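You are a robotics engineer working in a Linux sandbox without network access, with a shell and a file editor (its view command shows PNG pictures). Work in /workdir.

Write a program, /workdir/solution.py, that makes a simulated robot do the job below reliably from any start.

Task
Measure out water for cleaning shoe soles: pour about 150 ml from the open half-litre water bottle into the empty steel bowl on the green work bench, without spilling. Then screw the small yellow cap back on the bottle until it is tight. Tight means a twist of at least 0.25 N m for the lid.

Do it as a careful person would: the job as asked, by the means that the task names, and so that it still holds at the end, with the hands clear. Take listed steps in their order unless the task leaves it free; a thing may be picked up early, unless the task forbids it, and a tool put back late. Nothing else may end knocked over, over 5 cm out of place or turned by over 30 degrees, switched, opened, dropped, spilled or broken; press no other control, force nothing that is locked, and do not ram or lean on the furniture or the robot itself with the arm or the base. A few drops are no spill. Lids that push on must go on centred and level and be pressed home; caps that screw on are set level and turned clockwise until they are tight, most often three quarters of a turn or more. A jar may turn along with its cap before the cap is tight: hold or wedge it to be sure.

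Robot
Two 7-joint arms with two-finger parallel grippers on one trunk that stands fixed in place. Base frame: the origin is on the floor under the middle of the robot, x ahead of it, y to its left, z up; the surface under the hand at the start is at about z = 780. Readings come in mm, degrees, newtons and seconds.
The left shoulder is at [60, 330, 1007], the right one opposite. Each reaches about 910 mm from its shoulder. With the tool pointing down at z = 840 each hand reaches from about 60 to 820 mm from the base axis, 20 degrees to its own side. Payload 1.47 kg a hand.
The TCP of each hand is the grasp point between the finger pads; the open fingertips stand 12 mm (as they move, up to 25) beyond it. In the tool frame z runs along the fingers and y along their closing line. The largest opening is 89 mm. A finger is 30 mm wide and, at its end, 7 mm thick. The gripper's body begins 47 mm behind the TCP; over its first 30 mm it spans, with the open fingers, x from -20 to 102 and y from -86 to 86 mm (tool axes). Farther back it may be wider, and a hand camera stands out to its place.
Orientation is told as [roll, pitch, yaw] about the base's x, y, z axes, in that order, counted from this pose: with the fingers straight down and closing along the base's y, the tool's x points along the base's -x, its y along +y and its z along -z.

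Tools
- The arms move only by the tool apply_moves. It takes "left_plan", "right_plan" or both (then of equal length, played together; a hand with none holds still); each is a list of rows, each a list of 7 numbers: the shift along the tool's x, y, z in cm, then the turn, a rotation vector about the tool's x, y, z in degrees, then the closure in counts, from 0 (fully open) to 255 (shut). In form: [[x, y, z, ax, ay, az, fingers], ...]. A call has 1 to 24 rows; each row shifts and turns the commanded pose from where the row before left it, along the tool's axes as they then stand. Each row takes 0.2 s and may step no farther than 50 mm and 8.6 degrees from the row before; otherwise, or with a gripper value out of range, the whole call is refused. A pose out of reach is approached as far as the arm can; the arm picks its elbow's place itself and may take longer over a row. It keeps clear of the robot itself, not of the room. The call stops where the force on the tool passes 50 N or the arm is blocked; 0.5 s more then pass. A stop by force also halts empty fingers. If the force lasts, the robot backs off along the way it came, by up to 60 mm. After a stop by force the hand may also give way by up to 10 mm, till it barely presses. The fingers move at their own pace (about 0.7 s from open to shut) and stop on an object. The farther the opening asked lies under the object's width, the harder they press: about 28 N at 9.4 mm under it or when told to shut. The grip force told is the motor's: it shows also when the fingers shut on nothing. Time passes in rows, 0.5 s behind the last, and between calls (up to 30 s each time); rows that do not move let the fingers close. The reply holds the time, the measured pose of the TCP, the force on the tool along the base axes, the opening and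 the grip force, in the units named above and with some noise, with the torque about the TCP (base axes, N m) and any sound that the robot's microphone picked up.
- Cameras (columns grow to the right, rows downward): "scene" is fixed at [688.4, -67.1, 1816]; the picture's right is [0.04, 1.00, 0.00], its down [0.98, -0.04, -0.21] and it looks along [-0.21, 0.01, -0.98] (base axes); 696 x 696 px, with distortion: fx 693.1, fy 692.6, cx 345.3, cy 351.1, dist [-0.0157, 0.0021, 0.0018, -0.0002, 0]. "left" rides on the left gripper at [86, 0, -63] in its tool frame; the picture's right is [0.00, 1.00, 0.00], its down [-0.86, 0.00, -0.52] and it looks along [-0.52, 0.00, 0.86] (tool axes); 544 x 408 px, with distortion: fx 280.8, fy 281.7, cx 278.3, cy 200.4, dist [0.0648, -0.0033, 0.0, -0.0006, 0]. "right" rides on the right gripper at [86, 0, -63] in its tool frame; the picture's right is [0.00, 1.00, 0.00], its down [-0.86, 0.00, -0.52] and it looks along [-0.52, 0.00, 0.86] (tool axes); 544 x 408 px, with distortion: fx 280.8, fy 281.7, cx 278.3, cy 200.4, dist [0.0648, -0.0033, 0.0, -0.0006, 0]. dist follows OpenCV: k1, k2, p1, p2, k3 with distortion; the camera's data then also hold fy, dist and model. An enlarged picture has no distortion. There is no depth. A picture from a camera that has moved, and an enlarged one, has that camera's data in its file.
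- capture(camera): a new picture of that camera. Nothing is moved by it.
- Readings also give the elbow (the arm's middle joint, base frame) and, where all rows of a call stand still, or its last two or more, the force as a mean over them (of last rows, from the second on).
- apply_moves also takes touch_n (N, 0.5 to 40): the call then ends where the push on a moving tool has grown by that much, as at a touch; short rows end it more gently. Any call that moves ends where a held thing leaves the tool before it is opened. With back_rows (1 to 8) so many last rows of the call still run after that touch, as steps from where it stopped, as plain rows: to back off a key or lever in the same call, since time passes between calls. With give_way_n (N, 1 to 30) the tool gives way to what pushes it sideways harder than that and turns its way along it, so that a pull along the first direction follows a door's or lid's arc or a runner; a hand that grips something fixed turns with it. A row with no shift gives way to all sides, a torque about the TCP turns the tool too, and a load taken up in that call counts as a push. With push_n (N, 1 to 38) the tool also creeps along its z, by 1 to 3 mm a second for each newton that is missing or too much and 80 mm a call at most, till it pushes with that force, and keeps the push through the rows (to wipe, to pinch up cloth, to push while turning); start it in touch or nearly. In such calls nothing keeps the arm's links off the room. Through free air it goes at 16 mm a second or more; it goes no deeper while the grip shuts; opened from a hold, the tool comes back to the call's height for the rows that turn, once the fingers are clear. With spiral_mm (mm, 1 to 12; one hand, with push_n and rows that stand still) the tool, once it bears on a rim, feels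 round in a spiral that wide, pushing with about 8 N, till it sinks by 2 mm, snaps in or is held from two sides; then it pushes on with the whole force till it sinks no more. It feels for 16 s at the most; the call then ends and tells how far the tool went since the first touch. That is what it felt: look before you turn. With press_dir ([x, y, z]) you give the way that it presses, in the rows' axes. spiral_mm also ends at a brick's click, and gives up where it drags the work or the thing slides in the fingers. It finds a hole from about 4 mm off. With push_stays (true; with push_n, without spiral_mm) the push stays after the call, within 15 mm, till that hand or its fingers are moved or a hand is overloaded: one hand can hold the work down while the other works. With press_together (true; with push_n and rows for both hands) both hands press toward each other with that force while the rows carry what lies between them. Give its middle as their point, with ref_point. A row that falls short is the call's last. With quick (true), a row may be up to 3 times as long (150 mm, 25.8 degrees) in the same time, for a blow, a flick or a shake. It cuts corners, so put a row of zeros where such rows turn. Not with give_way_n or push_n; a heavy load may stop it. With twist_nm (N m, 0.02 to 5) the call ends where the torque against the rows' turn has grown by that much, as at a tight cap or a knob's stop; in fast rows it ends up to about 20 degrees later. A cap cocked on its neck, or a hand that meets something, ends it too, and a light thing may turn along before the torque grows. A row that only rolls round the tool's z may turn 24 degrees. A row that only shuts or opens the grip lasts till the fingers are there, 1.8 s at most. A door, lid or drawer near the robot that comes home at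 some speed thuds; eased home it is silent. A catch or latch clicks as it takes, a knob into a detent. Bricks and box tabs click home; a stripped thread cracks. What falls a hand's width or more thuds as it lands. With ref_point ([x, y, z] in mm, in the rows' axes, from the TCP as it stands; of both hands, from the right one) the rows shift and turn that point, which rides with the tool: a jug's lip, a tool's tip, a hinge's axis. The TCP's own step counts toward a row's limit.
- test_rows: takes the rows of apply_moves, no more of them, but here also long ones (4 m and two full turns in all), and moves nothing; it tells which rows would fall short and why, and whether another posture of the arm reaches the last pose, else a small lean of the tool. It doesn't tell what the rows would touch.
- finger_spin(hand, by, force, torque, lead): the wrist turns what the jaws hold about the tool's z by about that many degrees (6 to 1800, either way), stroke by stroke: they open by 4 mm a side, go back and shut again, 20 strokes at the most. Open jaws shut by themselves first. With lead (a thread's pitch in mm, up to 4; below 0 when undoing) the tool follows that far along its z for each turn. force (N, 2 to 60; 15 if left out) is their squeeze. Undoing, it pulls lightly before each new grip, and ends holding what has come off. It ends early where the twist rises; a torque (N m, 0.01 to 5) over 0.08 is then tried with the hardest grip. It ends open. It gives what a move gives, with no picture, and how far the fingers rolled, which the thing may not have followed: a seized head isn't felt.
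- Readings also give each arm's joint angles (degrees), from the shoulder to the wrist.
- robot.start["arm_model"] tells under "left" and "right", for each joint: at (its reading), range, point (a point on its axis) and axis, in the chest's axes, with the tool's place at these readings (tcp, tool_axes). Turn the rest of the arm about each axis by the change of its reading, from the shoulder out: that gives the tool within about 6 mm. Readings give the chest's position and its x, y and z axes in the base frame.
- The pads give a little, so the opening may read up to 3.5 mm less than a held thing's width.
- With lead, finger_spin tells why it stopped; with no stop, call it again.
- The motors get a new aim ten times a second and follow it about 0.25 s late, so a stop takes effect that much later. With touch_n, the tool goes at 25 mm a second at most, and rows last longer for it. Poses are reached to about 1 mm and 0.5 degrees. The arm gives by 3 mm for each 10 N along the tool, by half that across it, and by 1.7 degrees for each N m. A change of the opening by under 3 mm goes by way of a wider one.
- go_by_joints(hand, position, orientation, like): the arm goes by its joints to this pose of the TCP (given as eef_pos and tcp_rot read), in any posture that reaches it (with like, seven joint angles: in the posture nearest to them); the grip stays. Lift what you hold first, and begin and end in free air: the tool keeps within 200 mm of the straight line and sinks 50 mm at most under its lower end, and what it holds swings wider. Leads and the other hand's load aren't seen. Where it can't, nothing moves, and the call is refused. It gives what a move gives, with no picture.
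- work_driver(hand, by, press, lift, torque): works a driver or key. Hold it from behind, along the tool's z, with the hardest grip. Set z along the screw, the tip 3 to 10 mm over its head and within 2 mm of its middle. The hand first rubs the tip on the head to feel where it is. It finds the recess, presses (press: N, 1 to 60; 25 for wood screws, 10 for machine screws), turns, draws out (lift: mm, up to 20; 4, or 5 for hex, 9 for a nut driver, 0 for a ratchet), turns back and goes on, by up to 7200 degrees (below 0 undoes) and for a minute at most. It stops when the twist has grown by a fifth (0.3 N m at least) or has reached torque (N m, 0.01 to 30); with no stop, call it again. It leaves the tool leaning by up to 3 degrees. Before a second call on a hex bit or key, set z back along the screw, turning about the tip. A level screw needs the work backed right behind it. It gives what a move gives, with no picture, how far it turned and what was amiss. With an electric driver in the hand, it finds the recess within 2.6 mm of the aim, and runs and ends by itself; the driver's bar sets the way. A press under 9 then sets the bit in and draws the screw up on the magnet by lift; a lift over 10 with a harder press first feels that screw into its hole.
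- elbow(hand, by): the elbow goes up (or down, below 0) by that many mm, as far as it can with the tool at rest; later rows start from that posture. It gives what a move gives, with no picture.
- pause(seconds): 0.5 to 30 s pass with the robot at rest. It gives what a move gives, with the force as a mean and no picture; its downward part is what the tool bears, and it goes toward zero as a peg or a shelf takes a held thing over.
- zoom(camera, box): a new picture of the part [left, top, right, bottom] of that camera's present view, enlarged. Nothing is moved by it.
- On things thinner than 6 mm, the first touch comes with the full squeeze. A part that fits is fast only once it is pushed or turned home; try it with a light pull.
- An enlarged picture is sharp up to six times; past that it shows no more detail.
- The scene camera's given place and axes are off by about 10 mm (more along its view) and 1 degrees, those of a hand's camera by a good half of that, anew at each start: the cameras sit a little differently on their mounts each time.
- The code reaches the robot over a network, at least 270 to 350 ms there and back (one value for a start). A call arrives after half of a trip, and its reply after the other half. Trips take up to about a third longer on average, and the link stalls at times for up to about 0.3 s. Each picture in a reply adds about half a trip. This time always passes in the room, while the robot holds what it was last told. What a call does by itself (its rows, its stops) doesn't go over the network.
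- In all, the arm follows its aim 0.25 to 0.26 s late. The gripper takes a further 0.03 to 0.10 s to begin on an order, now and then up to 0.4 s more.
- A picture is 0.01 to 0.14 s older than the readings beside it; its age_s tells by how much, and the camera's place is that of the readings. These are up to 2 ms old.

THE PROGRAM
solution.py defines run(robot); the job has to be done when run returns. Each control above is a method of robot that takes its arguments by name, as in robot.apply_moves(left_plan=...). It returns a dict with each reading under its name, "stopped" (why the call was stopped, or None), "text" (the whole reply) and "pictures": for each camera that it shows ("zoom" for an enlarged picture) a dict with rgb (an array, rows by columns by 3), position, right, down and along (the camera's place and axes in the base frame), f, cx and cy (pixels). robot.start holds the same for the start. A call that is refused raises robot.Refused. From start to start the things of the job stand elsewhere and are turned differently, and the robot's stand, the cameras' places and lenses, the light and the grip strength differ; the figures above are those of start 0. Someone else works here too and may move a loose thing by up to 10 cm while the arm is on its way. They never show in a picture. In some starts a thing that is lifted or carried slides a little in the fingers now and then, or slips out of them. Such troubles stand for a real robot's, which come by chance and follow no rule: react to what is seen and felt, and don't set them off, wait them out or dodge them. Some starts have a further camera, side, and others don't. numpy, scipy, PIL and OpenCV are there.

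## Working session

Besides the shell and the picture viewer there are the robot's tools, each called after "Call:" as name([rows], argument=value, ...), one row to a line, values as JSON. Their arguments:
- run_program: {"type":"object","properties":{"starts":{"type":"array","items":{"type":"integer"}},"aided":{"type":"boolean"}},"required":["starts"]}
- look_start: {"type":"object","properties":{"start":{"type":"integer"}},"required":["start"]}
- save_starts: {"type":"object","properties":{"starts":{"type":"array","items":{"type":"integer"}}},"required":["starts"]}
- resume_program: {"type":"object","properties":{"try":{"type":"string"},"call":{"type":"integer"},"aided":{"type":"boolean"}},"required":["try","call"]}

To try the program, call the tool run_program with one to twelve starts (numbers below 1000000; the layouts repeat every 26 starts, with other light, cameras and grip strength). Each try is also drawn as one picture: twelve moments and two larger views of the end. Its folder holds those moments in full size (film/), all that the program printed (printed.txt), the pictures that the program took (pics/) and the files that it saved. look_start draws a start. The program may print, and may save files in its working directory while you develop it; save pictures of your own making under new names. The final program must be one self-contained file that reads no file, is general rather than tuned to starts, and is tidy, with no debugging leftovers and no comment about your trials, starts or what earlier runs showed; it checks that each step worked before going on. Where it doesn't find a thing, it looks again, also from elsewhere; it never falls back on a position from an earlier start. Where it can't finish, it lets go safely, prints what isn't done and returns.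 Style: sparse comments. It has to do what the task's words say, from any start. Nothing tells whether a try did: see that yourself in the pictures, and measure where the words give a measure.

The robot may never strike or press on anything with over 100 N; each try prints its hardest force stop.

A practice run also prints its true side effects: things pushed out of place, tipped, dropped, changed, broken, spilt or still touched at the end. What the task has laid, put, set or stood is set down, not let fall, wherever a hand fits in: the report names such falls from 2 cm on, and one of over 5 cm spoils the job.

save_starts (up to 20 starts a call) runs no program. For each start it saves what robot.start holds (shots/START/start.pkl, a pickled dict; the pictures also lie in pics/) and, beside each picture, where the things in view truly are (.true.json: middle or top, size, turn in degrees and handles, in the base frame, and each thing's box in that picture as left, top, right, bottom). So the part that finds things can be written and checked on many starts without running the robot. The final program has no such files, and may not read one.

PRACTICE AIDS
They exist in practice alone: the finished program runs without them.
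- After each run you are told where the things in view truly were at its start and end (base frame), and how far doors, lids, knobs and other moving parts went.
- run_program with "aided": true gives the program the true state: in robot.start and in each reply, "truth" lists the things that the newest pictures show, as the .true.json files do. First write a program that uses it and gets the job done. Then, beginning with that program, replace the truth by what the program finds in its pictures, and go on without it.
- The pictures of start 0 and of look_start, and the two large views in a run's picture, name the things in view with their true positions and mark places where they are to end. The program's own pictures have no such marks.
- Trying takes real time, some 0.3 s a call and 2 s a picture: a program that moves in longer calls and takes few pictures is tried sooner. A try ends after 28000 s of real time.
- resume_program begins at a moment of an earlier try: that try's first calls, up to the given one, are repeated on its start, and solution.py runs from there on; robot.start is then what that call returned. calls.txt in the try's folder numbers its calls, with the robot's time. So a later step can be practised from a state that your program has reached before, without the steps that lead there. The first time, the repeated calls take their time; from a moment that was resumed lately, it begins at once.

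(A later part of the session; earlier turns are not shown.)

```bash
cd /workdir && cat dev/build.sh && wc -l dev/see.py dev/act.py && cat dev/act.py | sed -n 1,420p
```

```text
#!/bin/bash
# build.sh final | build.sh dbg [python lines...]
cd /workdir
if [ "$1" = final ]; then
  cat dev/see.py dev/act.py | grep -v '# dbg$' | python3 -c "import sys,re; print(re.sub(r'\n{4,}','\n\n\n',sys.stdin.read()).rstrip())" > solution.py
else
  shift; cat dev/see.py dev/act.py dev/dbg.py > solution.py; echo "SKIP_POUR = False" >> solution.py
  for l in "$@"; do echo "$l" >> solution.py; done
fi
python3 -m pyflakes solution.py 2>/dev/null || python3 -m py_compile solution.py
  501 dev/see.py
  980 dev/act.py
 1481 total


FINGERS_DOWN = np.diag([-1.0, 1.0, -1.0])
SHOULDER = {"left": np.array([60.0, 330.0]), "right": np.array([60.0, -330.0])}
OPEN, AJAR, ROUND_CAP, SHUT = 0, 95, 125, 255
FINGER_REACH = 24.5
HAND_OUTLINE = np.array([[x, side * y, z] for side in (-1, 0, 1) for x, y, z in (
    (-15, 36, 22), (15, 36, 22), (0, 60, -10), (-20, 86, -47), (20, 86, -47), (60, 25, -47), (102, 20, -47),
    (102, 20, -80), (-42, 40, -100), (42, 40, -100), (-45, 40, -170), (-120, 40, -247), (-120, 40, -300))])
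LOOKOUT, SECOND_LOOKOUT = np.array([570.0, -240, 1300]), np.array([470.0, -380, 1260])

GRASP_H, GRASP_PITCH = 97.0, 25.0
CLEARANCE, MOST_SLIDE = 13.0, 28.0
WANTED_ML, CLOSE_ML, N_PER_ML = 150.0, 5.0, 0.00981
FLOW_WEIGHT, FLOW_TILT, ML_PER_DEGREE = 4.14, 78.3, 20.5  # a bottle of this weight begins to pour at this tilt

OVER_BOTTLE = BOTTLE_H + 35
CAPPING_REACH = (400.0, 645.0)
SEATING_LEAN, FLIPPING_LEAN = 30, 65
TIGHT_NM, TWIST_NM = 0.3, 0.4


class Trouble(Exception):
    """A step can't be finished."""


class Setback(Trouble):
    """A step went wrong but may be tried again."""


def yawed(angle):
    return turn([0, 0, angle])


def aim(heading, pitch, roll=0.0):
    """Tool axes with the fingers pitched below this heading; the camera is underneath, or on top at roll 180."""
    return yawed(heading) @ turn([0, pitch - 90, 0]) @ FINGERS_DOWN @ yawed(roll)


def turn_of(axes):
    return Rotation.from_matrix(axes).as_rotvec(degrees=True)


def angle_of(axes):
    return norm(turn_of(axes))


def tilt_of(axes):
    return np.degrees(np.arccos(np.clip(axes[2, 2], -1, 1)))


def between(a, b, t):
    return a[0] + t * (b[0] - a[0]), a[1] @ turn(t * turn_of(a[1].T @ b[1]))


class Hand:
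    """One arm. A pose is (place, axes), of the TCP or, while a thing is held, of that thing."""

    def __init__(self, robot, name):
        self.robot, self.name, self.shoulder = robot, name, SHOULDER[name]
        self.mount, self.closure = Mount(), OPEN
        self.sight = robot.start["pictures"][name]
        self.hold(None)
        self.read(robot.start)
        self.ordered = self.measured

    def read(self, reply):
        axes = Rotation.from_euler("xyz", reply[self.name + "_tcp_rot"], degrees=True).as_matrix() @ FINGERS_DOWN
        self.measured = np.array(reply[self.name + "_eef_pos"], float), axes
        self.opening, self.elbow = reply[self.name + "_opening"], np.array(reply[self.name + "_elbow"], float)
        self.wrist_roll = reply[self.name + "_joint angles"][6]
        self.reply = reply  # dbg

    def hold(self, width, pose=None):
        """Notes that a thing of this width is held at this pose, or with None that nothing is."""
        self.width, self.load = width, (np.zeros(3), np.eye(3))
        if width:
            place, axes = self.measured
            self.load = (pose[0] - place) @ axes, axes.T @ pose[1]
        self.first_load = self.load

    def pose(self, tool=None):
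        place, axes = tool or self.measured
        return place + axes @ self.load[0], axes @ self.load[1]

    def tool_for(self, pose):
        axes = pose[1] @ self.load[1].T
        return pose[0] - axes @ self.load[0], axes

    def plan(self, tools):
        rows, (place, axes) = [], self.ordered
        for to_place, to_axes in tools:
            row = [*(to_place - place) @ axes / 10, *turn_of(axes.T @ to_axes)]
            rows.append([*map(float, row), self.closure])
            place, axes = to_place, to_axes
        return {self.name + "_plan": rows}

    def reaches(self, *poses):
        reply = self.robot.test_rows(**self.plan([self.tool_for(pose) for pose in poses]))
        return not any("fall short" in key for key in reply)

    def settle(self, reply, tool):
        """Takes in the reply to a move toward this tool pose; tells whether the hand got there."""
        self.read(reply)
        there = norm(tool[0] - self.measured[0]) < 6 and angle_of(tool[1].T @ self.measured[1]) < 3
        exact = there and not reply["stopped"] and not any("out of reach" in key for key in reply)
        self.ordered = between(tool, self.measured, 0.3 if exact else 1)
        if not exact and 'force on the tool changed' not in str(reply['stopped']): note("off", self.name, self.measured[0] - tool[0], extra(reply))  # dbg
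        if self.width and abs(self.opening - self.width) > 6:
            self.hold(None)
            raise Setback(f"the {self.name} hand lost its hold")
        return there and not reply["stopped"]

    def try_go(self, place, axes=None, mm=40.0, degrees=7.5, **options):
        """Moves in a straight line, easing in and out, at no more than these steps a row."""
        start = self.pose(self.ordered)
        end = np.array(place, float), start[1] if axes is None else axes
        rows = max(1.5 * norm(end[0] - start[0]) / mm, 1.5 * angle_of(start[1].T @ end[1]) / degrees, 1)
        calls = int(np.ceil(rows / 24))
        t = np.linspace(0, 1, int(np.ceil(rows / calls)) + 1)[1:]
        for call in range(calls):
            tools = [self.tool_for(between(start, end, (call + s) / calls)) for s in t * t * (3 - 2 * t)]
            if not self.settle(self.robot.apply_moves(**self.plan(tools), **options), tools[-1]):
                return False
        return True

    def go(self, place, axes=None, **pace):
        if not self.try_go(place, axes, **pace) and not self.try_go(place, axes, **pace):
            raise Setback(f"the {self.name} arm can't get where it should")

    def lower(self, mm, force):
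        """Goes down slowly by up to that much; tells whether it ended at a touch."""
        place, axes = self.ordered
        tools = [(place - depth * UP, axes) for depth in np.linspace(0, mm, min(int(mm / 0.7), 24) + 1)[1:]]
        reply = self.robot.apply_moves(**self.plan(tools), touch_n=force)
        self.settle(reply, tools[-1])
        return bool(reply["stopped"])

    def feel_in(self, force, radius):
        """Feels round in a spiral, pressing down, till the held thing sinks."""
        reply = self.robot.apply_moves(**self.plan([self.ordered] * 2), push_n=force, spiral_mm=radius,
                                       press_dir=(-UP @ self.ordered[1]).tolist())
        self.settle(reply, self.ordered)
        self.ordered = self.measured

    def spin(self, by, **options):
        """Turns a cap along its thread; gives how far the fingers rolled and the twist that stopped them."""
        reply = self.robot.finger_spin(hand=self.name, by=by, lead=float(np.copysign(SCREWED, by)), **options)
        self.settle(reply, self.ordered)
        self.ordered = self.measured
        why = reply["stopped"] or ""
        slipping = re.search(r"at about ([\d.]+) N m", why)
        twist = options.get("torque", 0) if "torque asked for" in why else float(slipping[1]) if slipping else 0
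        return reply.get("fingers rolled", 0), twist

    def by_joints(self, place, axes, like):
        angles = Rotation.from_matrix(axes @ FINGERS_DOWN).as_euler("xyz", degrees=True)
        goal = dict(hand=self.name, position=list(place), orientation=angles.tolist())
        for posture in ({"like": like}, {}):
            with suppress(self.robot.Refused):
                if self.settle(self.robot.go_by_joints(**goal, **posture), (np.array(place, float), axes)):
                    return
        self.go(*self.pose((np.array(place, float), axes)))

    def grip(self, closure):
        self.hold(None)
        self.closure = closure
        self.settle(self.robot.apply_moves(**self.plan([self.ordered])), self.ordered)

    def weigh(self, seconds):
        reply = self.robot.pause(seconds=seconds)
        self.settle(reply, self.ordered)
        return -reply[self.name + "_mean force"][2]

    def look(self):
        return keep(self, self.robot.capture(camera=self.name)["pictures"][self.name])  # dbg
        return View(self.robot.capture(camera=self.name)["pictures"][self.name], self.mount, self.opening)

    def look_at_fingertips(self, below=0):
        whole = View(self.sight, self.mount, self.opening)
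        u, v = whole.project(whole.tcp + whole.tool @ (30 * UP - below * UP @ self.measured[1])).astype(int).tolist()
        reply = self.robot.zoom(camera=self.name, box=[u - 120, v - 90, u + 120, v + 90])
        return keep(self, reply["pictures"]["zoom"])  # dbg
        return View(reply["pictures"]["zoom"], self.mount, self.opening)

    def hide_in(self, view):
        """Leaves this arm out of the other hand's view."""
        place, axes = self.measured
        points = 25 * UP, -100 * UP, LENS_AT + [20, 0, 0], -290 * UP, circle(-76, self.wrist_roll) - 247 * UP
        tip, palm, camera, flange, wrist = place + np.array(points) @ axes.T
        for a, b, radius in ((tip, palm, 45), (palm, flange, 50), (palm, camera, 28), (flange, wrist, 55),
                             (wrist, self.elbow, 70)):
            view.hide_bar(a, b, radius)

    def see_load(self, view, model, edges, foot_below, ahead, up, size, **options):
        """Measures anew how the held thing sits in the fingers; tells whether the view showed it."""
        view.clear[:] = 1
        self.measured = view.tcp, view.tool
        place, axes = view.tcp + view.tool @ self.first_load[0], view.tool @ self.first_load[1]
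        shifts = np.stack(np.meshgrid(ahead, (-0.7, 0, 0.7), up), -1).reshape(-1, 3) @ axes.T
        foot, axis, share = fit_model(view, model, edges, place - foot_below * axes[:, 2], axes[:, 2], shifts,
                                      (3, 3, 3), size, **options)
        if share > 0.4:
            hinge = np.cross(axes[:, 2], axis)
            axes = turn(hinge * np.degrees(np.arcsin(norm(hinge))) / (norm(hinge) + 1e-9)) @ axes
            self.load = (foot + foot_below * axis - view.tcp) @ view.tool, view.tool.T @ axes
        return share > 0.4

    def slide(self):
        """How far the held thing has moved since it was gripped: ahead, aside and up, and by what angle."""
        (place, axes), (first_place, first_axes) = self.load, self.first_load
        return *(place - first_place) @ first_axes, angle_of(first_axes.T @ axes)


class Job:
    def __init__(self, robot):
        self.robot = robot
        self.left, self.right = Hand(robot, "left"), Hand(robot, "right")
        self.bench = Bench()
        self.bottle = self.bowl = self.cap = self.label = self.full_weight = None
        self.watching = self.firm = self.upturned = False
        self.poured = 0.0
        self.to_do = ["pouring 150 ml into the bowl", "screwing the cap on"]

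    # Looking

    def survey(self):
        views = []
        for hand in (self.left, self.right):
            pictures, places = [self.robot.start["pictures"][hand.name]], [hand.measured[0]]
            if hand.opening < 85:
                hand.grip(OPEN)
                pictures, places = [], []
            side = np.sign(hand.shoulder[1])
            for outward, pitch in ((0, 66), (55, 52), (0, 80)):
                hand.go([400, side * (200 + outward), 1150], aim(side * outward, pitch))
                pictures.append(hand.look().picture)
                places.append(hand.measured[0])
                hand.mount, share = calibrate(pictures, places, hand.opening)
                if share > 0.8:
                    break
            note("mount", hand.mount.shift, hand.mount.offset, share)  # dbg
            views += [View(picture, hand.mount, hand.opening) for picture in pictures]
        self.bench.see_top(views)
        places = []
        for find, name in ((find_bottle, "bottle"), (find_bowl, "bowl"), (find_cap, "cap")):
            place = find(views, self.bench.margin > 0)
            places.append(self.search(find, name) if place is None else place)
        self.bottle, self.bowl, self.cap = places
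        note("survey", err(self.bottle, "water bottle"), err(self.bowl, "steel water bowl"), err(self.cap, "lid"))  # dbg
        views.append(self.watch(self.bowl))
        self.bench.see_top(views[-1:])
        for view in views:
            for place, radius, height in zip(places, (BOTTLE_R, BOWL_R, CAP_R), (BOTTLE_H, BOWL_H, CAP_H)):
                view.hide_bar(at_height(place, 0), at_height(place, height), radius + 12)
        self.bench.see_clutter(views)
        draw_map(self, views[-1])  # dbg

    def watch(self, target, station=LOOKOUT):
        """The right camera's view of a place from high up, without what the left arm and its load cover."""
        hand = self.right
        if not self.watching:
            hand.by_joints([540, -280, 1300], aim(45, 25, 180), [-13, -23, 0, 112, 60, 63, -74])
            self.watching = True
        way = target - station[:2]
        heading = np.clip(azimuth(way), -20, 95)
        pitch = np.clip(np.degrees(np.arctan2(station[2] - 700, way @ circle(1, heading)[:2])) - 28, 15, 75)
        pose = station, aim(heading, pitch, 180)
        if norm(pose[0] - hand.measured[0]) > 5 or angle_of(pose[1].T @ hand.measured[1]) > 5:
            hand.try_go(*hand.pose(pose))
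        view = hand.look()
        self.left.hide_in(view)
        if self.left.width:
            place, axes = self.left.pose()
            view.hide_bar(place - GRASP_H * axes[:, 2], place + (BOTTLE_H - GRASP_H - 20) * axes[:, 2], BOTTLE_R + 4)
        return view

    def station_near(self, target):
        """A station from which the right camera looks over the left hand, while that is low."""
        way = target - self.right.shoulder
        return at_height(self.right.shoulder + way / norm(way) * np.clip(norm(way) - 330, 420, 680), 600)

    def look_round(self, find, near):
        looks = []
        if near is not None:
            stations = [self.station_near(near)] if self.left.width else []
            looks = [(near, station) for station in stations + [LOOKOUT, SECOND_LOOKOUT]]
        looks += [(np.array(target), LOOKOUT) for target in ((700, 150), (750, -250), (400, 100), (450, -250))]
        for target, station in looks:
            view = self.watch(target, station)
            self.bench.see_top([view])
            zones = [(self.bench.margin > 0) & (norm(GRID - target) < radius) for radius in (130, 600)]
            place = first_found(find([view], zone) for zone in zones)
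            if place is not None:
                return place

    def search(self, find, name, near=None):
        """Looks for a thing where it was last seen, then all over the bench, then with the left arm drawn back."""
        place = self.look_round(find, near)
        if place is None and self.left.width:
            self.leave_bottle(self.left)
            place = self.look_round(find, near)
        note("search", name, place, err(place, dict(cap="lid", bowl="steel water bowl", bottle="water bottle")[name]))  # dbg
        if place is None:
            raise Trouble(f"the {name} is nowhere to be seen")
        return place

    # Room on the bench

    def heights(self, radius):
        """Plan of the tallest thing within a radius of each cell, the bottle left out."""
        return np.maximum.reduce([CLUTTER_H * grown(self.bench.clutter, radius),
                                  BOWL_H * (norm(GRID - self.bowl) < BOWL_R + radius),
                                  CAP_H * (norm(GRID - self.cap) < CAP_R + radius) * (self.right.width is None)])

    def lift_needed(self, places, headings):
        """How far the held bottle must be off the bench at these places for it and the camera to pass."""
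        camera = np.asarray(places)[..., :2] - circle(93, headings)[..., :2]
        return np.maximum(look_up(self.heights(BOTTLE_R + 12), places), look_up(self.heights(38), camera) - 24)

    @staticmethod
    def heading_at(hand, place):
        return azimuth(place - hand.shoulder) + 10 * np.sign(hand.shoulder[1])

    @staticmethod
    def handy(hand, place):
        return abs(norm(place - hand.shoulder) - 680) < 170

    def can_stand(self, places, headings):
        return (self.lift_needed(places, headings) <= 0) & (look_up(self.bench.margin, places) > 55)

    def free_spot(self, hand, cost):
        """The cheapest place to stand the bottle that is free and well on the bench."""
        free = self.can_stand(GRID, self.heading_at(hand, GRID)) & self.handy(hand, GRID) & self.handy(self.left, GRID)
        cost = cost + 0.2 * norm(GRID - self.bottle) + 100 * ramp(self.bench.margin, 100, 55)
        cost += 60 * (self.heights(BOTTLE_R + 45) > 0) + 1e4 * ~free
        if cost.min() >= 1e4:
            raise Trouble("there is no free place for the bottle")
        return cheapest(cost)

    def route(self, hand, start, end, headings):
        """The halfway point of a short way that needs the least lift, and that lift."""
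        detours = patch(*np.eye(3)[:2], 200, 20)[:, :2]
        corners = (start + end) / 2 + detours
        ways = np.concatenate([np.linspace(start, corners, 20), np.linspace(corners, end, 20)])
        lifts = self.lift_needed(ways, np.linspace(*headings, 40)[:, None]).max(0)
        barred = (norm(detours) > 0) & ~(self.handy(hand, corners) & (look_up(self.bench.margin, corners) > 45))
        best = np.argmin(12 * lifts + norm(corners - start) + norm(corners - end) + 0.1 * norm(detours) + 1e4 * barred)
        return corners[best], lifts[best]

    # The bottle

    def grasp_heading(self, hand):
        """A heading from which the hand can take the bottle by its side, or None."""
        middle, blocked = at_height(self.bottle, GRASP_H), self.heights(38)
        back = np.arange(0, 121, 15.0)

        def cost(heading):
            camera = self.bottle - (93 + 0.9 * back[:, None]) * circle(1, heading)[:2]
            return 10 * max(0, (look_up(blocked, camera) - 24 - 0.42 * back).max()) + abs(heading - headings[0])

        headings = self.heading_at(hand, self.bottle) + np.array([0, -10, 10, -20, 20, -35, 35, -50, 50])
        for heading in sorted(headings, key=cost):
            axes = aim(heading, GRASP_PITCH)
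            if hand.reaches((middle - 200 * axes[:, 2], axes), (middle + 4 * axes[:, 2], axes)):
                return heading

    def close_in(self, hand, heading, distances):
        """Goes in on the standing bottle, looking at each distance, and grips it; False if it isn't there."""
        axes = aim(heading, GRASP_PITCH)
        for back in distances:
            hand.go(at_height(self.bottle, GRASP_H) - back * axes[:, 2], axes, mm=min(40, 10 + back / 4))
            view = hand.look()
            view.clear[:] = 1
            seen = locate([view], bottle_curves, any_edges, self.bottle, 12 + back / 8, 0.55)
            note("close_in", back, err(seen, "water bottle"))  # dbg
            if seen is None:
                return False
            shift, self.bottle = norm(seen - self.bottle), seen
        if shift > 1.5:
            hand.go(at_height(self.bottle, GRASP_H) - 2 * axes[:, 2], axes, mm=5)
        hand.grip(SHUT)
        if abs(hand.opening - 2 * SQUEEZE * BOTTLE_R) > 5:
            hand.grip(OPEN)
            return False
        hand.hold(hand.opening, (at_height(self.bottle, GRASP_H), yawed(heading)))
        self.label, self.firm = Label(view, at_height(self.bottle, 0)), True
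        return True

    def take_bottle(self, hand):
        for _ in range(5):
            if hand is self.right:
                hand.by_joints([600, -330, 1120], aim(-15, 30), [0, -10, 0, 125, -85, 10, -90])
                self.watching = False
            heading = self.grasp_heading(hand)
            if heading is None and hand is self.right:
                raise Trouble("the bottle is out of reach")
            if heading is None:
                self.fetch_bottle()
            elif self.close_in(hand, heading, (200, 110, 55, 2)):
                return
            else:
                self.leave_bottle(hand)
            self.bottle = self.search(find_bottle, "bottle", self.bottle)
        raise Trouble("the bottle can't be gripped")

    def retake_bottle(self):
        self.leave_bottle(self.left)
        self.bottle = self.search(find_bottle, "bottle", self.bottle)
        self.take_bottle(self.left)

    def fetch_bottle(self):
        """The right hand brings the bottle within the left one's reach."""
        if self.right.width:
            self.put_cap_down()
        try:
            self.take_bottle(self.right)
            far = ramp(norm(GRID - self.left.shoulder), 780, 850)
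            self.stand_bottle(self.right, self.free_spot(self.right, 200 * far))
        except Setback as setback:
```

```bash
cd /workdir && sed -n 420,720p dev/act.py
```

```text
        except Setback as setback:
            print(f"Trying again: {setback}.")
        self.leave_bottle(self.right)

    def leave_bottle(self, hand):
        """Stands the bottle if it is held, lets go and draws the hand back."""
        if hand.width and self.off_bench(hand):
            try:
                self.set_upright(hand)
                self.stand_bottle(hand, self.free_spot(hand, 0))
            except Trouble:
                if hand.width:
                    self.set_down(hand)
        hand.grip(OPEN)
        place, axes = hand.measured
        if place[2] < BENCH + OVER_BOTTLE:
            for back, up in ((14, 50), (90, 125)):
                hand.try_go(place - circle(back, azimuth(axes[:, 2])) + up * UP, mm=25)
            hand.try_go(at_height(hand.measured[0], 300))
        if hand is self.left:
            if self.watching:
                self.right.try_go(LOOKOUT)
            hand.go([400, 250, 1150], aim(0, 66))

    def see_bottle(self, hand):
        """Measures how the bottle sits in the hand, and notes whether that is still a good hold."""
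        view = hand.look()
        seen = hand.see_load(view, gripped_bottle_curves, label_edges, GRASP_H, np.arange(-9, 25, 1.5),
                             np.arange(-44, 12, 2), 0.55, tilts=range(-36, 37, 4), likeness=self.label.likeness(view))
        ahead, _, up, tilt = hand.slide()
        self.firm = seen and abs(ahead) < 11 and abs(up) < MOST_SLIDE and tilt < 15
        note("see_bottle", self.firm, np.array(hand.slide()), err3(hand.pose()[0] + 9.5 * hand.pose()[1][:, 2], "water bottle"), tilt_of(hand.pose()[1]), (truth("water bottle") or [0])[-1])  # dbg

    def lift(self, hand, height):
        """Brings the bottle's middle to this height, and again if it slides down in the fingers."""
        for _ in range(4):
            hand.go([*hand.pose()[0][:2], height], mm=8)
            self.see_bottle(hand)
            if hand.pose()[0][2] > height - 4:
                return
        raise Setback("the bottle keeps sliding down")

    def move_bottle(self, hand, place, axes):
        """Moves the lifted bottle, stopping to lift it again where it slides down onto the bench."""
        for _ in range(5):
            arrived = hand.try_go(place, axes, degrees=5, touch_n=3.5)
            self.see_bottle(hand)
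            if hand.pose()[0][2] < place[2] - 4:
                self.lift(hand, place[2])
            elif arrived:
                return
        raise Setback("the bottle can't be brought where it should be")

    def carry(self, hand, place, heading, go_on=None):
        """Takes the bottle to a place, upright and low over the bench; False if go_on() halts it on the way."""
        start, axes = hand.pose()
        first = azimuth(axes[:, 0])
        corner, lift = self.route(hand, start[:2], place, (first, heading))
        height = BENCH + GRASP_H + CLEARANCE + lift
        note("carry", start, place, lift + CLEARANCE, corner - (start[:2] + place) / 2)  # dbg
        for goal, heading in ((corner, (first + heading) / 2), (place, heading)):
            if hand.pose()[0][2] < height - 4:
                self.lift(hand, height)
            if not self.firm and self.can_stand(self.bottle, azimuth(hand.pose()[1][:, 0])):
                self.set_down(hand)
                self.grip_anew(hand)
                self.lift(hand, height)
            self.move_bottle(hand, np.r_[goal, height], yawed(heading))
            self.bottle = goal
            if go_on and not go_on():
                return False
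        return True

    @staticmethod
    def off_bench(hand):
        return hand.pose()[0][2] > BENCH + GRASP_H + 5

    def set_down(self, hand):
        place, axes = hand.pose()
        hand.try_go(at_height(place, GRASP_H + 9), yawed(azimuth(axes[:, 0])), degrees=3, touch_n=3.5)
        if not (hand.lower(15, 2.5) or hand.lower(16, 2.5)):
            print("The bench wasn't felt under the bottle.")
        self.bottle = hand.pose()[0][:2]
        note("set_down", hand.pose()[0][2] - BENCH - GRASP_H, err(self.bottle, "water bottle"))  # dbg

    def stand_bottle(self, hand, place):
        self.carry(hand, place, self.heading_at(hand, place))
        self.set_down(hand)

    def grip_anew(self, hand):
        """Lets the set-down bottle stand by itself and takes it again, square in the fingers."""
        heading = azimuth(hand.pose()[1][:, 0])
        hand.grip(OPEN)
        if not self.close_in(hand, heading, (4,)):
            raise Setback("the bottle isn't between the fingers")

    # Pouring

    @staticmethod
    def tipped(tip, heading, tilt):
        return turn(tilt * circle(1, tip + 90)) @ yawed(heading)

    def can_pour(self, middle, tip, heading):
        return self.left.reaches(*[(middle, self.tipped(tip, heading, tilt)) for tilt in (0, 30, 60, 90)])

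    def pouring_stance(self):
        """Where to hold the bottle's middle beside the bowl, the way to tip it and the hand's heading."""
        way = azimuth(self.bowl - self.left.shoulder)
        stances = []
        for tip in way + np.array([120, 110, 100, 90, 80, 65, 50]):
            for across in (90, 78, 65, 50):
                for short in (25, 5, 45):
                    place = self.bowl - (circle(np.sqrt(140 ** 2 - short ** 2), tip) + circle(short, tip - 90))[:2]
                    cost = abs(tip - min(way + 105, 95)) + 2 * (90 - across) + abs(short - 25)
                    stances.append((place, tip, tip - across, cost))
        places, tips, headings, costs = (np.array(column) for column in zip(*stances))
        lifts = np.maximum(*(self.lift_needed(places - circle(back, tips)[:, :2], headings) for back in (0, 50)))
        costs += 3 * lifts + 30 * ramp(look_up(self.bench.margin, places), 50, 20)
        for i in np.argsort(costs):
            stance = at_height(places[i], GRASP_H + CLEARANCE + lifts[i]), tips[i], headings[i]
            if self.can_pour(*stance):
                note("stance", *stance, costs[i], costs.min())  # dbg
                return stance
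        raise Trouble("the bowl is out of reach")

    def bowl_stays(self):
        view = self.watch(self.bowl, self.station_near(self.bowl))
        seen = locate([view], bowl_curves, pale_edges, self.bowl, 24, 0.6)
        note("bowl", err(seen, "steel water bowl"), err(self.bowl, "steel water bowl"))  # dbg
        return seen is not None and norm(seen - self.bowl) < 14

    def weigh_bottle(self, seconds):
        """The weight of the upright bottle, taken again if it has slid down meanwhile."""
        hand = self.left
        for _ in range(3):
            height = hand.pose()[0][2]
            weight = hand.weigh(seconds)
            self.see_bottle(hand)
            if hand.pose()[0][2] > height - 5:
                note("weight", weight)  # dbg
                return weight
            self.lift(hand, height)
        raise Setback("the bottle keeps sliding down")

    def pour_from(self, middle, tip, heading):
        """Tips the bottle step by step, weighing what has left it, as long as the bowl and the hold stay good."""
        hand = self.left
        surplus = (self.full_weight - FLOW_WEIGHT) / N_PER_ML
        dry_tilt = FLOW_TILT + (self.poured - surplus) / ML_PER_DEGREE - 8
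        for tilt in (dry_tilt / 2, dry_tilt):
            self.move_bottle(hand, middle, self.tipped(tip, heading, tilt))
        for _ in range(9):
            missing = WANTED_ML - self.poured
            if missing < CLOSE_ML or not self.firm or not self.bowl_stays():
                break
            tilt = FLOW_TILT + (self.poured + 0.7 * missing - surplus) / ML_PER_DEGREE
            hand.go(middle, self.tipped(tip, heading, min(tilt, 95)), degrees=0.9)
            hand.weigh(4)
            weighed = (self.full_weight - hand.weigh(10 if missing > 80 else 18)) / N_PER_ML
            self.see_bottle(hand)
            by_tilt = ML_PER_DEGREE * (tilt_of(hand.pose()[1]) - FLOW_TILT)
            surplus += 0.6 * (weighed - by_tilt - surplus)
            self.poured = max(self.poured, by_tilt + surplus)
            note("pour", tilt, by_tilt, weighed, self.poured)  # dbg
        self.set_upright(hand)

    def set_upright(self, hand):
        middle, axes = hand.pose()
        tilt, hinge = tilt_of(axes), np.cross(UP, axes[:, 2])
        if tilt > 15:
            hand.go(middle, turn(-15 * hinge / norm(hinge)) @ axes, degrees=2.5)
            self.move_bottle(hand, middle, turn(-tilt * hinge / norm(hinge)) @ axes)

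    def pour(self):
        hand = self.left
        for _ in range(10):
            try:
                if not hand.width:
                    self.retake_bottle()
                self.set_upright(hand)
                middle, tip, heading = stance = self.pouring_stance()
                if not self.carry(hand, middle[:2], heading, self.bowl_stays):
                    self.bowl = self.search(find_bowl, "bowl", self.bowl)
                    continue
                if not self.firm or not self.can_pour(*stance):
                    self.stand_bottle(hand, self.free_spot(hand, 0))
                    self.grip_anew(hand)
                    continue
                if SKIP_POUR: self.move_bottle(hand, middle, self.tipped(tip, heading, 60)); self.bowl_stays(); self.set_upright(hand); return  # dbg
                if self.full_weight is None:
                    self.full_weight = self.weigh_bottle(30)
                    if self.full_weight < 2.5:
                        raise Trouble("the bottle holds too little water")
                self.pour_from(*stance)
                if self.poured > WANTED_ML - CLOSE_ML:
                    self.poured = (self.full_weight - self.weigh_bottle(25)) / N_PER_ML
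                    if self.poured > WANTED_ML - 3 * CLOSE_ML:
                        print(f"Poured {self.poured:.0f} ml by weight.")
                        return
            except Setback as setback:
                print(f"Trying again: {setback}.")
        raise Trouble("the water can't be measured out")

    # Taking the cap

    def point_down(self):
        if self.watching:
            self.right.try_go(self.right.pose((LOOKOUT, self.right.measured[1]))[0])
        self.right.by_joints([500, -400, 1130], aim(-9, 90, 180), [-9, -5, 0, 96, 0, 89, 0])
        self.watching = False

    def raise_right(self, height=OVER_BOTTLE):
        place = self.right.pose()[0]
        if place[2] < BENCH + height - 5:
            self.right.try_go(at_height(place, height), mm=25)

    def crowded(self, bottle):
        """Whether the left hand, holding the bottle there, is in the right one's way to the cap."""
        left = circle(1, self.heading_at(self.left, bottle))[..., :2]
        way = self.cap - self.right.shoulder
        right = [self.cap - back * way / norm(way) for back in np.linspace(0, max(100, norm(way) - 620), 3)]
        return np.min([norm(bottle - back * left - point) for back in range(0, 301, 75) for point in right], 0) < 215

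    @staticmethod
    def cap_grasp(foot, heading, lean):
        """The tool pose that takes a level cap with the fingertips just above its lower edge."""
        axes, slant = aim(heading, 90 - lean, 180), np.radians(abs(lean))
        place = foot - axes @ [-min(lean / 4, 15), 0, FINGER_REACH - 3.8 * slant]
        place[2] = foot[2] + 2.5 - 1.4 * slant + FINGER_REACH * np.cos(slant) + 15 * np.sin(slant)
        return place, axes

    def clash(self, tools):
        """How deep the hand would reach into other things at each of these tool poses."""
        tops = np.maximum(self.heights(12), BOTTLE_H * (norm(GRID - self.bottle) < BOTTLE_R + 25))
        points = np.array([place + HAND_OUTLINE @ axes.T for place, axes in tools])
        under = BENCH + look_up(tops, points) * (norm(points[..., :2] - self.cap) > 30)
        return np.maximum((under - points[..., 2]).max(1), 0)

    def way_to_cap(self):
        """Heading and lean of the best grasp that the right hand can reach."""
        hand = self.right
        way = azimuth(self.cap - hand.shoulder)
        ways = np.array([(yaw, lean) for yaw in (0, 40, -41, 80, -81) for lean in (0, 6, 12, 18, 24, 30, 45, 60)])
        tools = [self.cap_grasp(at_height(self.cap, 0), way + yaw, lean) for yaw, lean in ways]
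        clashes = self.clash(tools)
        wrists = np.array([place - 270 * axes[:, 2] for place, axes in tools])
        cramped = ramp(norm(wrists[:, :2] - hand.shoulder), 340, 240)
        for i in np.argsort(abs(ways) @ [0.2, 1] + 5 * clashes + 40 * cramped):
            place, axes = tools[i][0] + circle(8, way), tools[i][1]
            if clashes[i] < CLUTTER_H and hand.reaches((place + OVER_BOTTLE * UP, axes), (place, axes)):
                return way + ways[i, 0], ways[i, 1]
        raise Trouble("the cap is out of reach")

    def flipping_heading(self, spot):
        """A heading at which the right hand can turn the cap over at this place, or None."""
        hand = self.right
        if abs(norm(spot - hand.shoulder) - 590) > 75:
            return None
        steps = (OVER_BOTTLE, FLIPPING_LEAN), (0, FLIPPING_LEAN), (10, 15), (10, FLIPPING_LEAN - 90), (90, 0)
        for heading in azimuth(spot - hand.shoulder) + np.array([0, 90, 60, 30]):
            tools = [self.cap_grasp(at_height(spot, height), heading, lean) for height, lean in steps]
            roomy = look_up(self.bench.margin, spot + np.outer((-35, 35), circle(1, heading)[:2])).min() > 35
            if roomy and not self.clash(tools).any() and hand.reaches(*map(hand.pose, tools)):
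                return heading

    def take_cap(self, heading, lean):
        """Goes down on the cap, looking on the way, and grips it; False if it doesn't lie as expected."""
        hand, expected = self.right, (self.cap, self.upturned)
        hand.closure = AJAR

        def hover(height):
            place, axes = self.cap_grasp(at_height(self.cap, 0), heading, lean)
            hand.go(place + height * UP, axes, mm=min(40, 8 + height / 3))

        hover(OVER_BOTTLE)
        for height in (110, 35, 0):
            hover(height)
            view, near = hand.look(), norm(GRID - self.cap) < 130
            seen = find_cap([view], near)
            note("cap", height, heading, lean, err(seen, "lid"), seen is not None and shows_hollow(view, seen), truth("lid"))  # dbg
            if height == 110 and seen is None:
                seen = find_cap_on_side([view], near)
                if seen is not None and norm(seen - self.cap) < 25:
                    self.cap = seen
                    self.topple_cap(heading, lean)
                return False
            if height == 110:
                self.upturned = shows_hollow(view, seen)
            self.cap = self.cap if seen is None else seen
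            if norm(self.cap - expected[0]) > 25 or self.upturned != expected[1]:
                return False
        hover(0)
        return self.grip_cap(at_height(self.cap, 0), heading)

    def grip_cap(self, place, heading):
        hand = self.right
        hand.grip(SHUT)
        if abs(hand.opening - 2 * CAP_R + 1) > 3:
            hand.grip(AJAR)
            return False
        hand.hold(hand.opening, (place, yawed(heading)))
```

```bash
cd /workdir && sed -n 720,990p dev/act.py
```

```text
        hand.hold(hand.opening, (place, yawed(heading)))
        hand.go(place + 20 * UP, mm=8)
        return True

    def pass_cap(self, spot, heading):
        """Takes the held cap over a place, no higher than the things on the way ask."""
        hand = self.right
        place, axes = hand.pose()
        for height in np.maximum((25, 80, OVER_BOTTLE), place[2] - BENCH):
            ends = (at_height(place, height - 15), axes), (at_height(spot, height - 15), yawed(heading))
            if not self.clash([hand.tool_for(between(*ends, t)) for t in np.linspace(0, 1, 20)]).any():
                break
        self.raise_right(height)
        hand.go(at_height(spot, height), yawed(heading), mm=25)
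        self.cap = spot

    def lay_cap(self, height, axes=None):
        """Sets the cap down by touch, from a little over this height, and loosens the fingers."""
        hand = self.right
        hand.try_go(at_height(self.cap, height + 20), axes, mm=25, degrees=5)
        hand.try_go(at_height(self.cap, height + 6), mm=8, touch_n=2.5)
        hand.lower(12, 2.5)
        hand.grip(ROUND_CAP)

    def put_cap_down(self):
        """Lays the held cap on a roomy place near the arm; an upturned one where it can be turned over."""
        hand = self.right
        if self.watching:
            self.point_down()
        reach = norm(GRID - hand.shoulder)
        cost = 0.2 * norm(GRID - self.cap) + 300 * ramp(reach, 570, 730) + 1e3 * (reach < 530)
        cost += 300 * ramp(self.bench.margin, 120, 40) + 300 * ramp(norm(GRID - self.bottle), 300, 120)
        cost += 100 * (self.heights(130) > 0) + 1e3 * (self.heights(50) > 0) + 1e3 * self.upturned * (reach > 645)
        for attempt in range(8):
            spot = cheapest(cost)
            cost += 1e3 * (norm(GRID - spot) < 50)
            if self.upturned and attempt < 6 and self.flipping_heading(spot) is None:
                continue
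            for heading in azimuth(spot - hand.shoulder) + np.array([0, -40, 40]):
                over, down = ((at_height(spot, height), yawed(heading)) for height in (OVER_BOTTLE, 0))
                if not self.clash([hand.tool_for(down)]).any() and hand.reaches(over, down):
                    self.pass_cap(spot, heading)
                    self.lay_cap(0)
                    self.raise_right()
                    return
        raise Trouble("there is no room for the cap")

    def flip_cap(self, heading):
        """Stands the held, upturned cap on its side, grips it anew and lays it over on its open end."""
        hand = self.right
        place, axes = hand.pose()
        hand.hold(hand.width, (place + CAP_H / 2 * UP, axes))
        self.lay_cap(CAP_R, yawed(heading) @ turn([0, 90, 0]))
        note("on side", hand.measured[0], hand.look() and truth("lid"))  # dbg
        middle, axes = at_height(self.cap, CAP_R), aim(heading, 45, 180)
        hand.go(middle - axes @ [1, 0, FINGER_REACH - 4.5], axes, mm=8, degrees=5)
        note("swung", hand.measured[0], hand.look() and truth("lid"))  # dbg
        if self.grip_cap(middle, heading):
            self.lay_cap(10, yawed(heading) @ turn([0, 75, 0]))
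            self.upturned = False
        note("flipped", hand.measured[0], hand.look() and truth("lid"))  # dbg
        hand.try_go(*self.cap_grasp(at_height(self.cap, 90), heading, 0))

    def topple_cap(self, heading, lean):
        """Squares up a cap that stands on its side between the fingers, then leans or pushes it over."""
        hand = self.right

        def hover(height, aside=0):
            foot = at_height(self.cap, height) + circle(aside, heading + 90)
            return hand.try_go(*self.cap_grasp(foot, heading, lean), mm=8, touch_n=4)

        if hover(38) and hover(8):
            hand.grip(SHUT)
            note("topple", hand.opening, err(self.cap, "lid"), truth("lid"))  # dbg
            if hand.opening > 1.6 * CAP_R:
                hand.hold(hand.opening, (at_height(self.cap, CAP_R), yawed(heading)))
                hand.try_go(at_height(self.cap, CAP_R + 20), mm=8)
                self.lay_cap(CAP_R, yawed(heading) @ turn([0, np.copysign(45, lean - 20), 0]))
            else:
                hand.grip(AJAR)
                hover(20)
                hover(20, 44)
        hand.try_go(hand.measured[0] + 80 * UP)
        note("toppled", hand.look() and truth("lid"))  # dbg

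    def get_cap(self):
        """Picks the cap up, ready for the neck; or, where it lies upturned or far off, first puts that right."""
        if self.upturned:
            self.leave_bottle(self.left)
        self.point_down()
        heading = self.flipping_heading(self.cap) if self.upturned else None
        if heading is not None:
            if self.take_cap(heading, FLIPPING_LEAN):
                self.flip_cap(heading)
            return False
        heading, lean = self.way_to_cap()
        astray = self.upturned or lean > SEATING_LEAN
        if astray:
            self.leave_bottle(self.left)
        if self.take_cap(heading, lean) and astray:
            self.put_cap_down()
        return bool(self.right.width)

    # Capping

    def see_cap(self, height):
        """Measures how the cap sits in the fingers, and gives the enlarged view of it and the neck below."""
        view, steps = self.right.look_at_fingertips(height / 2), np.linspace(-9, 9, 29)
        seen = self.right.see_load(view, cap_curves, yellow_edges, 0, steps, steps, 0.15)
        note("see_cap", seen, np.array(self.right.slide()), err3(self.right.pose()[0] + 6.5 * UP, "lid"))  # dbg
        return view

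    def seat_cap(self):
        """Sets the held cap level on the neck; tells whether it went down over the lip."""
        hand, neck = self.right, self.bottle
        heading = azimuth(neck - hand.shoulder)
        for height, aside in ((24, 10), (6, 0)):
            hand.go(at_height(neck - circle(aside, heading)[:2], BOTTLE_H + height), yawed(heading), mm=25)
            seen = locate([self.see_cap(height)], collar_curves, yellow_edges, neck, 6 + aside / 2, 0.5)
            note("neck", err(seen, "water bottle"), self.bottle - neck)  # dbg
            neck = neck if seen is None else seen
        neck = neck + (SEAT_ERROR.pop(0) if SEAT_ERROR else 0)  # dbg
        hand.go(at_height(neck, BOTTLE_H + 3), yawed(heading), mm=4, degrees=2)
        touched = hand.lower(15, 3.0)
        note("seat", touched, self.cap_depth(), truth("lid"))  # dbg
        if touched and self.cap_depth() < SEATED - 2:
            hand.feel_in(6, 4)
            note("spiral", self.cap_depth(), truth("lid"), truth("water bottle"), extra(hand.reply))  # dbg
        return touched and abs(self.cap_depth() - SEATED) < 2.5

    def cap_depth(self):
        return BENCH + BOTTLE_H - self.right.pose()[0][2]

    def cap_gap(self, neck):
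        """How far the cap on the neck is seen to be from its screwed-down place, or None."""
        view = self.right.look_at_fingertips()
        view.clear[:] = 1
        collar = locate([view], collar_rim_curves, yellow_edges, neck, 6, 0.5)
        top = locate([view], cap_top_curves, yellow_edges, neck, 6, 0.5)
        note("gap", None if collar is None or top is None else norm(top - collar), truth("lid"))  # dbg
        return None if collar is None or top is None else norm(top - collar)

    def tighten(self):
        """Screws the seated cap down; tells whether it held the twist twice running and is seen to be down."""
        hand = self.right
        neck = hand.pose()[0][:2]
        heading = azimuth(neck - hand.shoulder)
        hand.grip(ROUND_CAP)
        rolled, held = 0.0, 0
        for _ in range(4):
            foot = at_height(neck, BOTTLE_H - SEATED - min(rolled / 120, SCREWED))
            hand.go(*self.cap_grasp(foot, heading, 0), mm=5)
            turned, twist = hand.spin(450 if held == 0 else 60, torque=TWIST_NM)
            note("spin", turned, twist, truth("lid"), truth("water bottle"))  # dbg
            rolled += turned
            held = 0 if twist < TIGHT_NM else 1 if twist == TWIST_NM and turned > 25 else held + 1
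            if held == 2 or rolled > 700:
                break
        gap = self.cap_gap(neck)
        return held == 2 and (rolled > 180 if gap is None else gap < 1.9)

    def undo_cap(self):
        hand = self.right
        hand.spin(-720)
        if abs(hand.opening - 2 * CAP_R) > 5:
            raise Trouble("the cap is stuck askew")
        place, axes = hand.measured
        hand.closure = SHUT
        hand.hold(hand.opening, (place - (FINGER_REACH + 2.5) * UP, yawed(azimuth(axes[:, 0]))))

    def capping_cost(self, penalty):
        """How unfit each cell is for capping the bottle there."""
        near, far = CAPPING_REACH
        reach = norm(GRID - self.right.shoulder)
        return 40 * ramp(reach, far - 60, far) + penalty * ((reach < near) | (reach > far))

    def fetch_cap(self):
        """Finds the cap, stands the bottle out of the way and goes for the cap; tells whether it is held ready."""
        seen = self.look_round(find_cap, self.cap)
        self.cap = self.search(find_cap_on_side, "cap", self.cap) if seen is None else seen
        if not self.left.width and (not self.upturned or norm(self.bottle - self.cap) < 150):
            self.retake_bottle()
        if self.left.width and (self.off_bench(self.left) or self.crowded(self.bottle)):
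            self.stand_bottle(self.left, self.free_spot(self.left, self.capping_cost(400) + 1e4 * self.crowded(GRID)))
            self.grip_anew(self.left)
        return self.get_cap()

    def steady_bottle(self):
        """Has the left hand hold the bottle on the bench, within the right one's reach."""
        if not self.left.width:
            self.retake_bottle()
        if self.watching:
            self.point_down()
        near, far = CAPPING_REACH
        if self.off_bench(self.left) or not near - 10 < norm(self.bottle - self.right.shoulder) < far + 10:
            spot = self.free_spot(self.left, self.capping_cost(1e4))
            self.right.go(at_height(spot - circle(45, azimuth(spot - self.right.shoulder))[:2], BOTTLE_H + 85))
            self.stand_bottle(self.left, spot)
            self.grip_anew(self.left)

    def cap_bottle(self):
        misses = 0
        for _ in range(20):
            try:
                if self.right.width and (self.upturned or misses >= 2):
                    self.free_hands()
                if not self.right.width:
                    misses = 0
                if self.right.width or self.fetch_cap():
                    self.raise_right()
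                    EXPERIMENT(self)  # dbg
                    self.steady_bottle()
                    misses += 1
                    if self.seat_cap():
                        if self.tighten():
                            print("The cap is screwed down tight.")
                            return
                        self.undo_cap()
            except Setback as setback:
                print(f"Trying again: {setback}.")
            self.raise_right()
        raise Trouble("the cap won't go on")

    # The whole job

    def clear_right(self):
        if (self.right.width or 0) > 3 * CAP_R:
            self.leave_bottle(self.right)
        self.raise_right(BOTTLE_H + 85)
        if not self.right.width:
            self.point_down()

    def free_hands(self):
        self.leave_bottle(self.left)
        if self.right.width:
            self.put_cap_down()

    def let_go(self):
        for step in (self.clear_right, self.free_hands):
            try:
                step()
            except (Trouble, self.robot.Refused) as trouble:
                print(f"While letting go: {trouble}.")

    def run(self):
        self.survey()
        self.take_bottle(self.left)
        self.pour()
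        self.to_do.pop(0)
        self.cap_bottle()
        self.to_do.pop(0)


def run(robot):
    job = Job(robot)
    try:
        job.run()
    except (Trouble, robot.Refused) as trouble:
        print(f"Not done: {' and '.join(job.to_do)}, because {trouble}.")
    finally:
        job.let_go()
```

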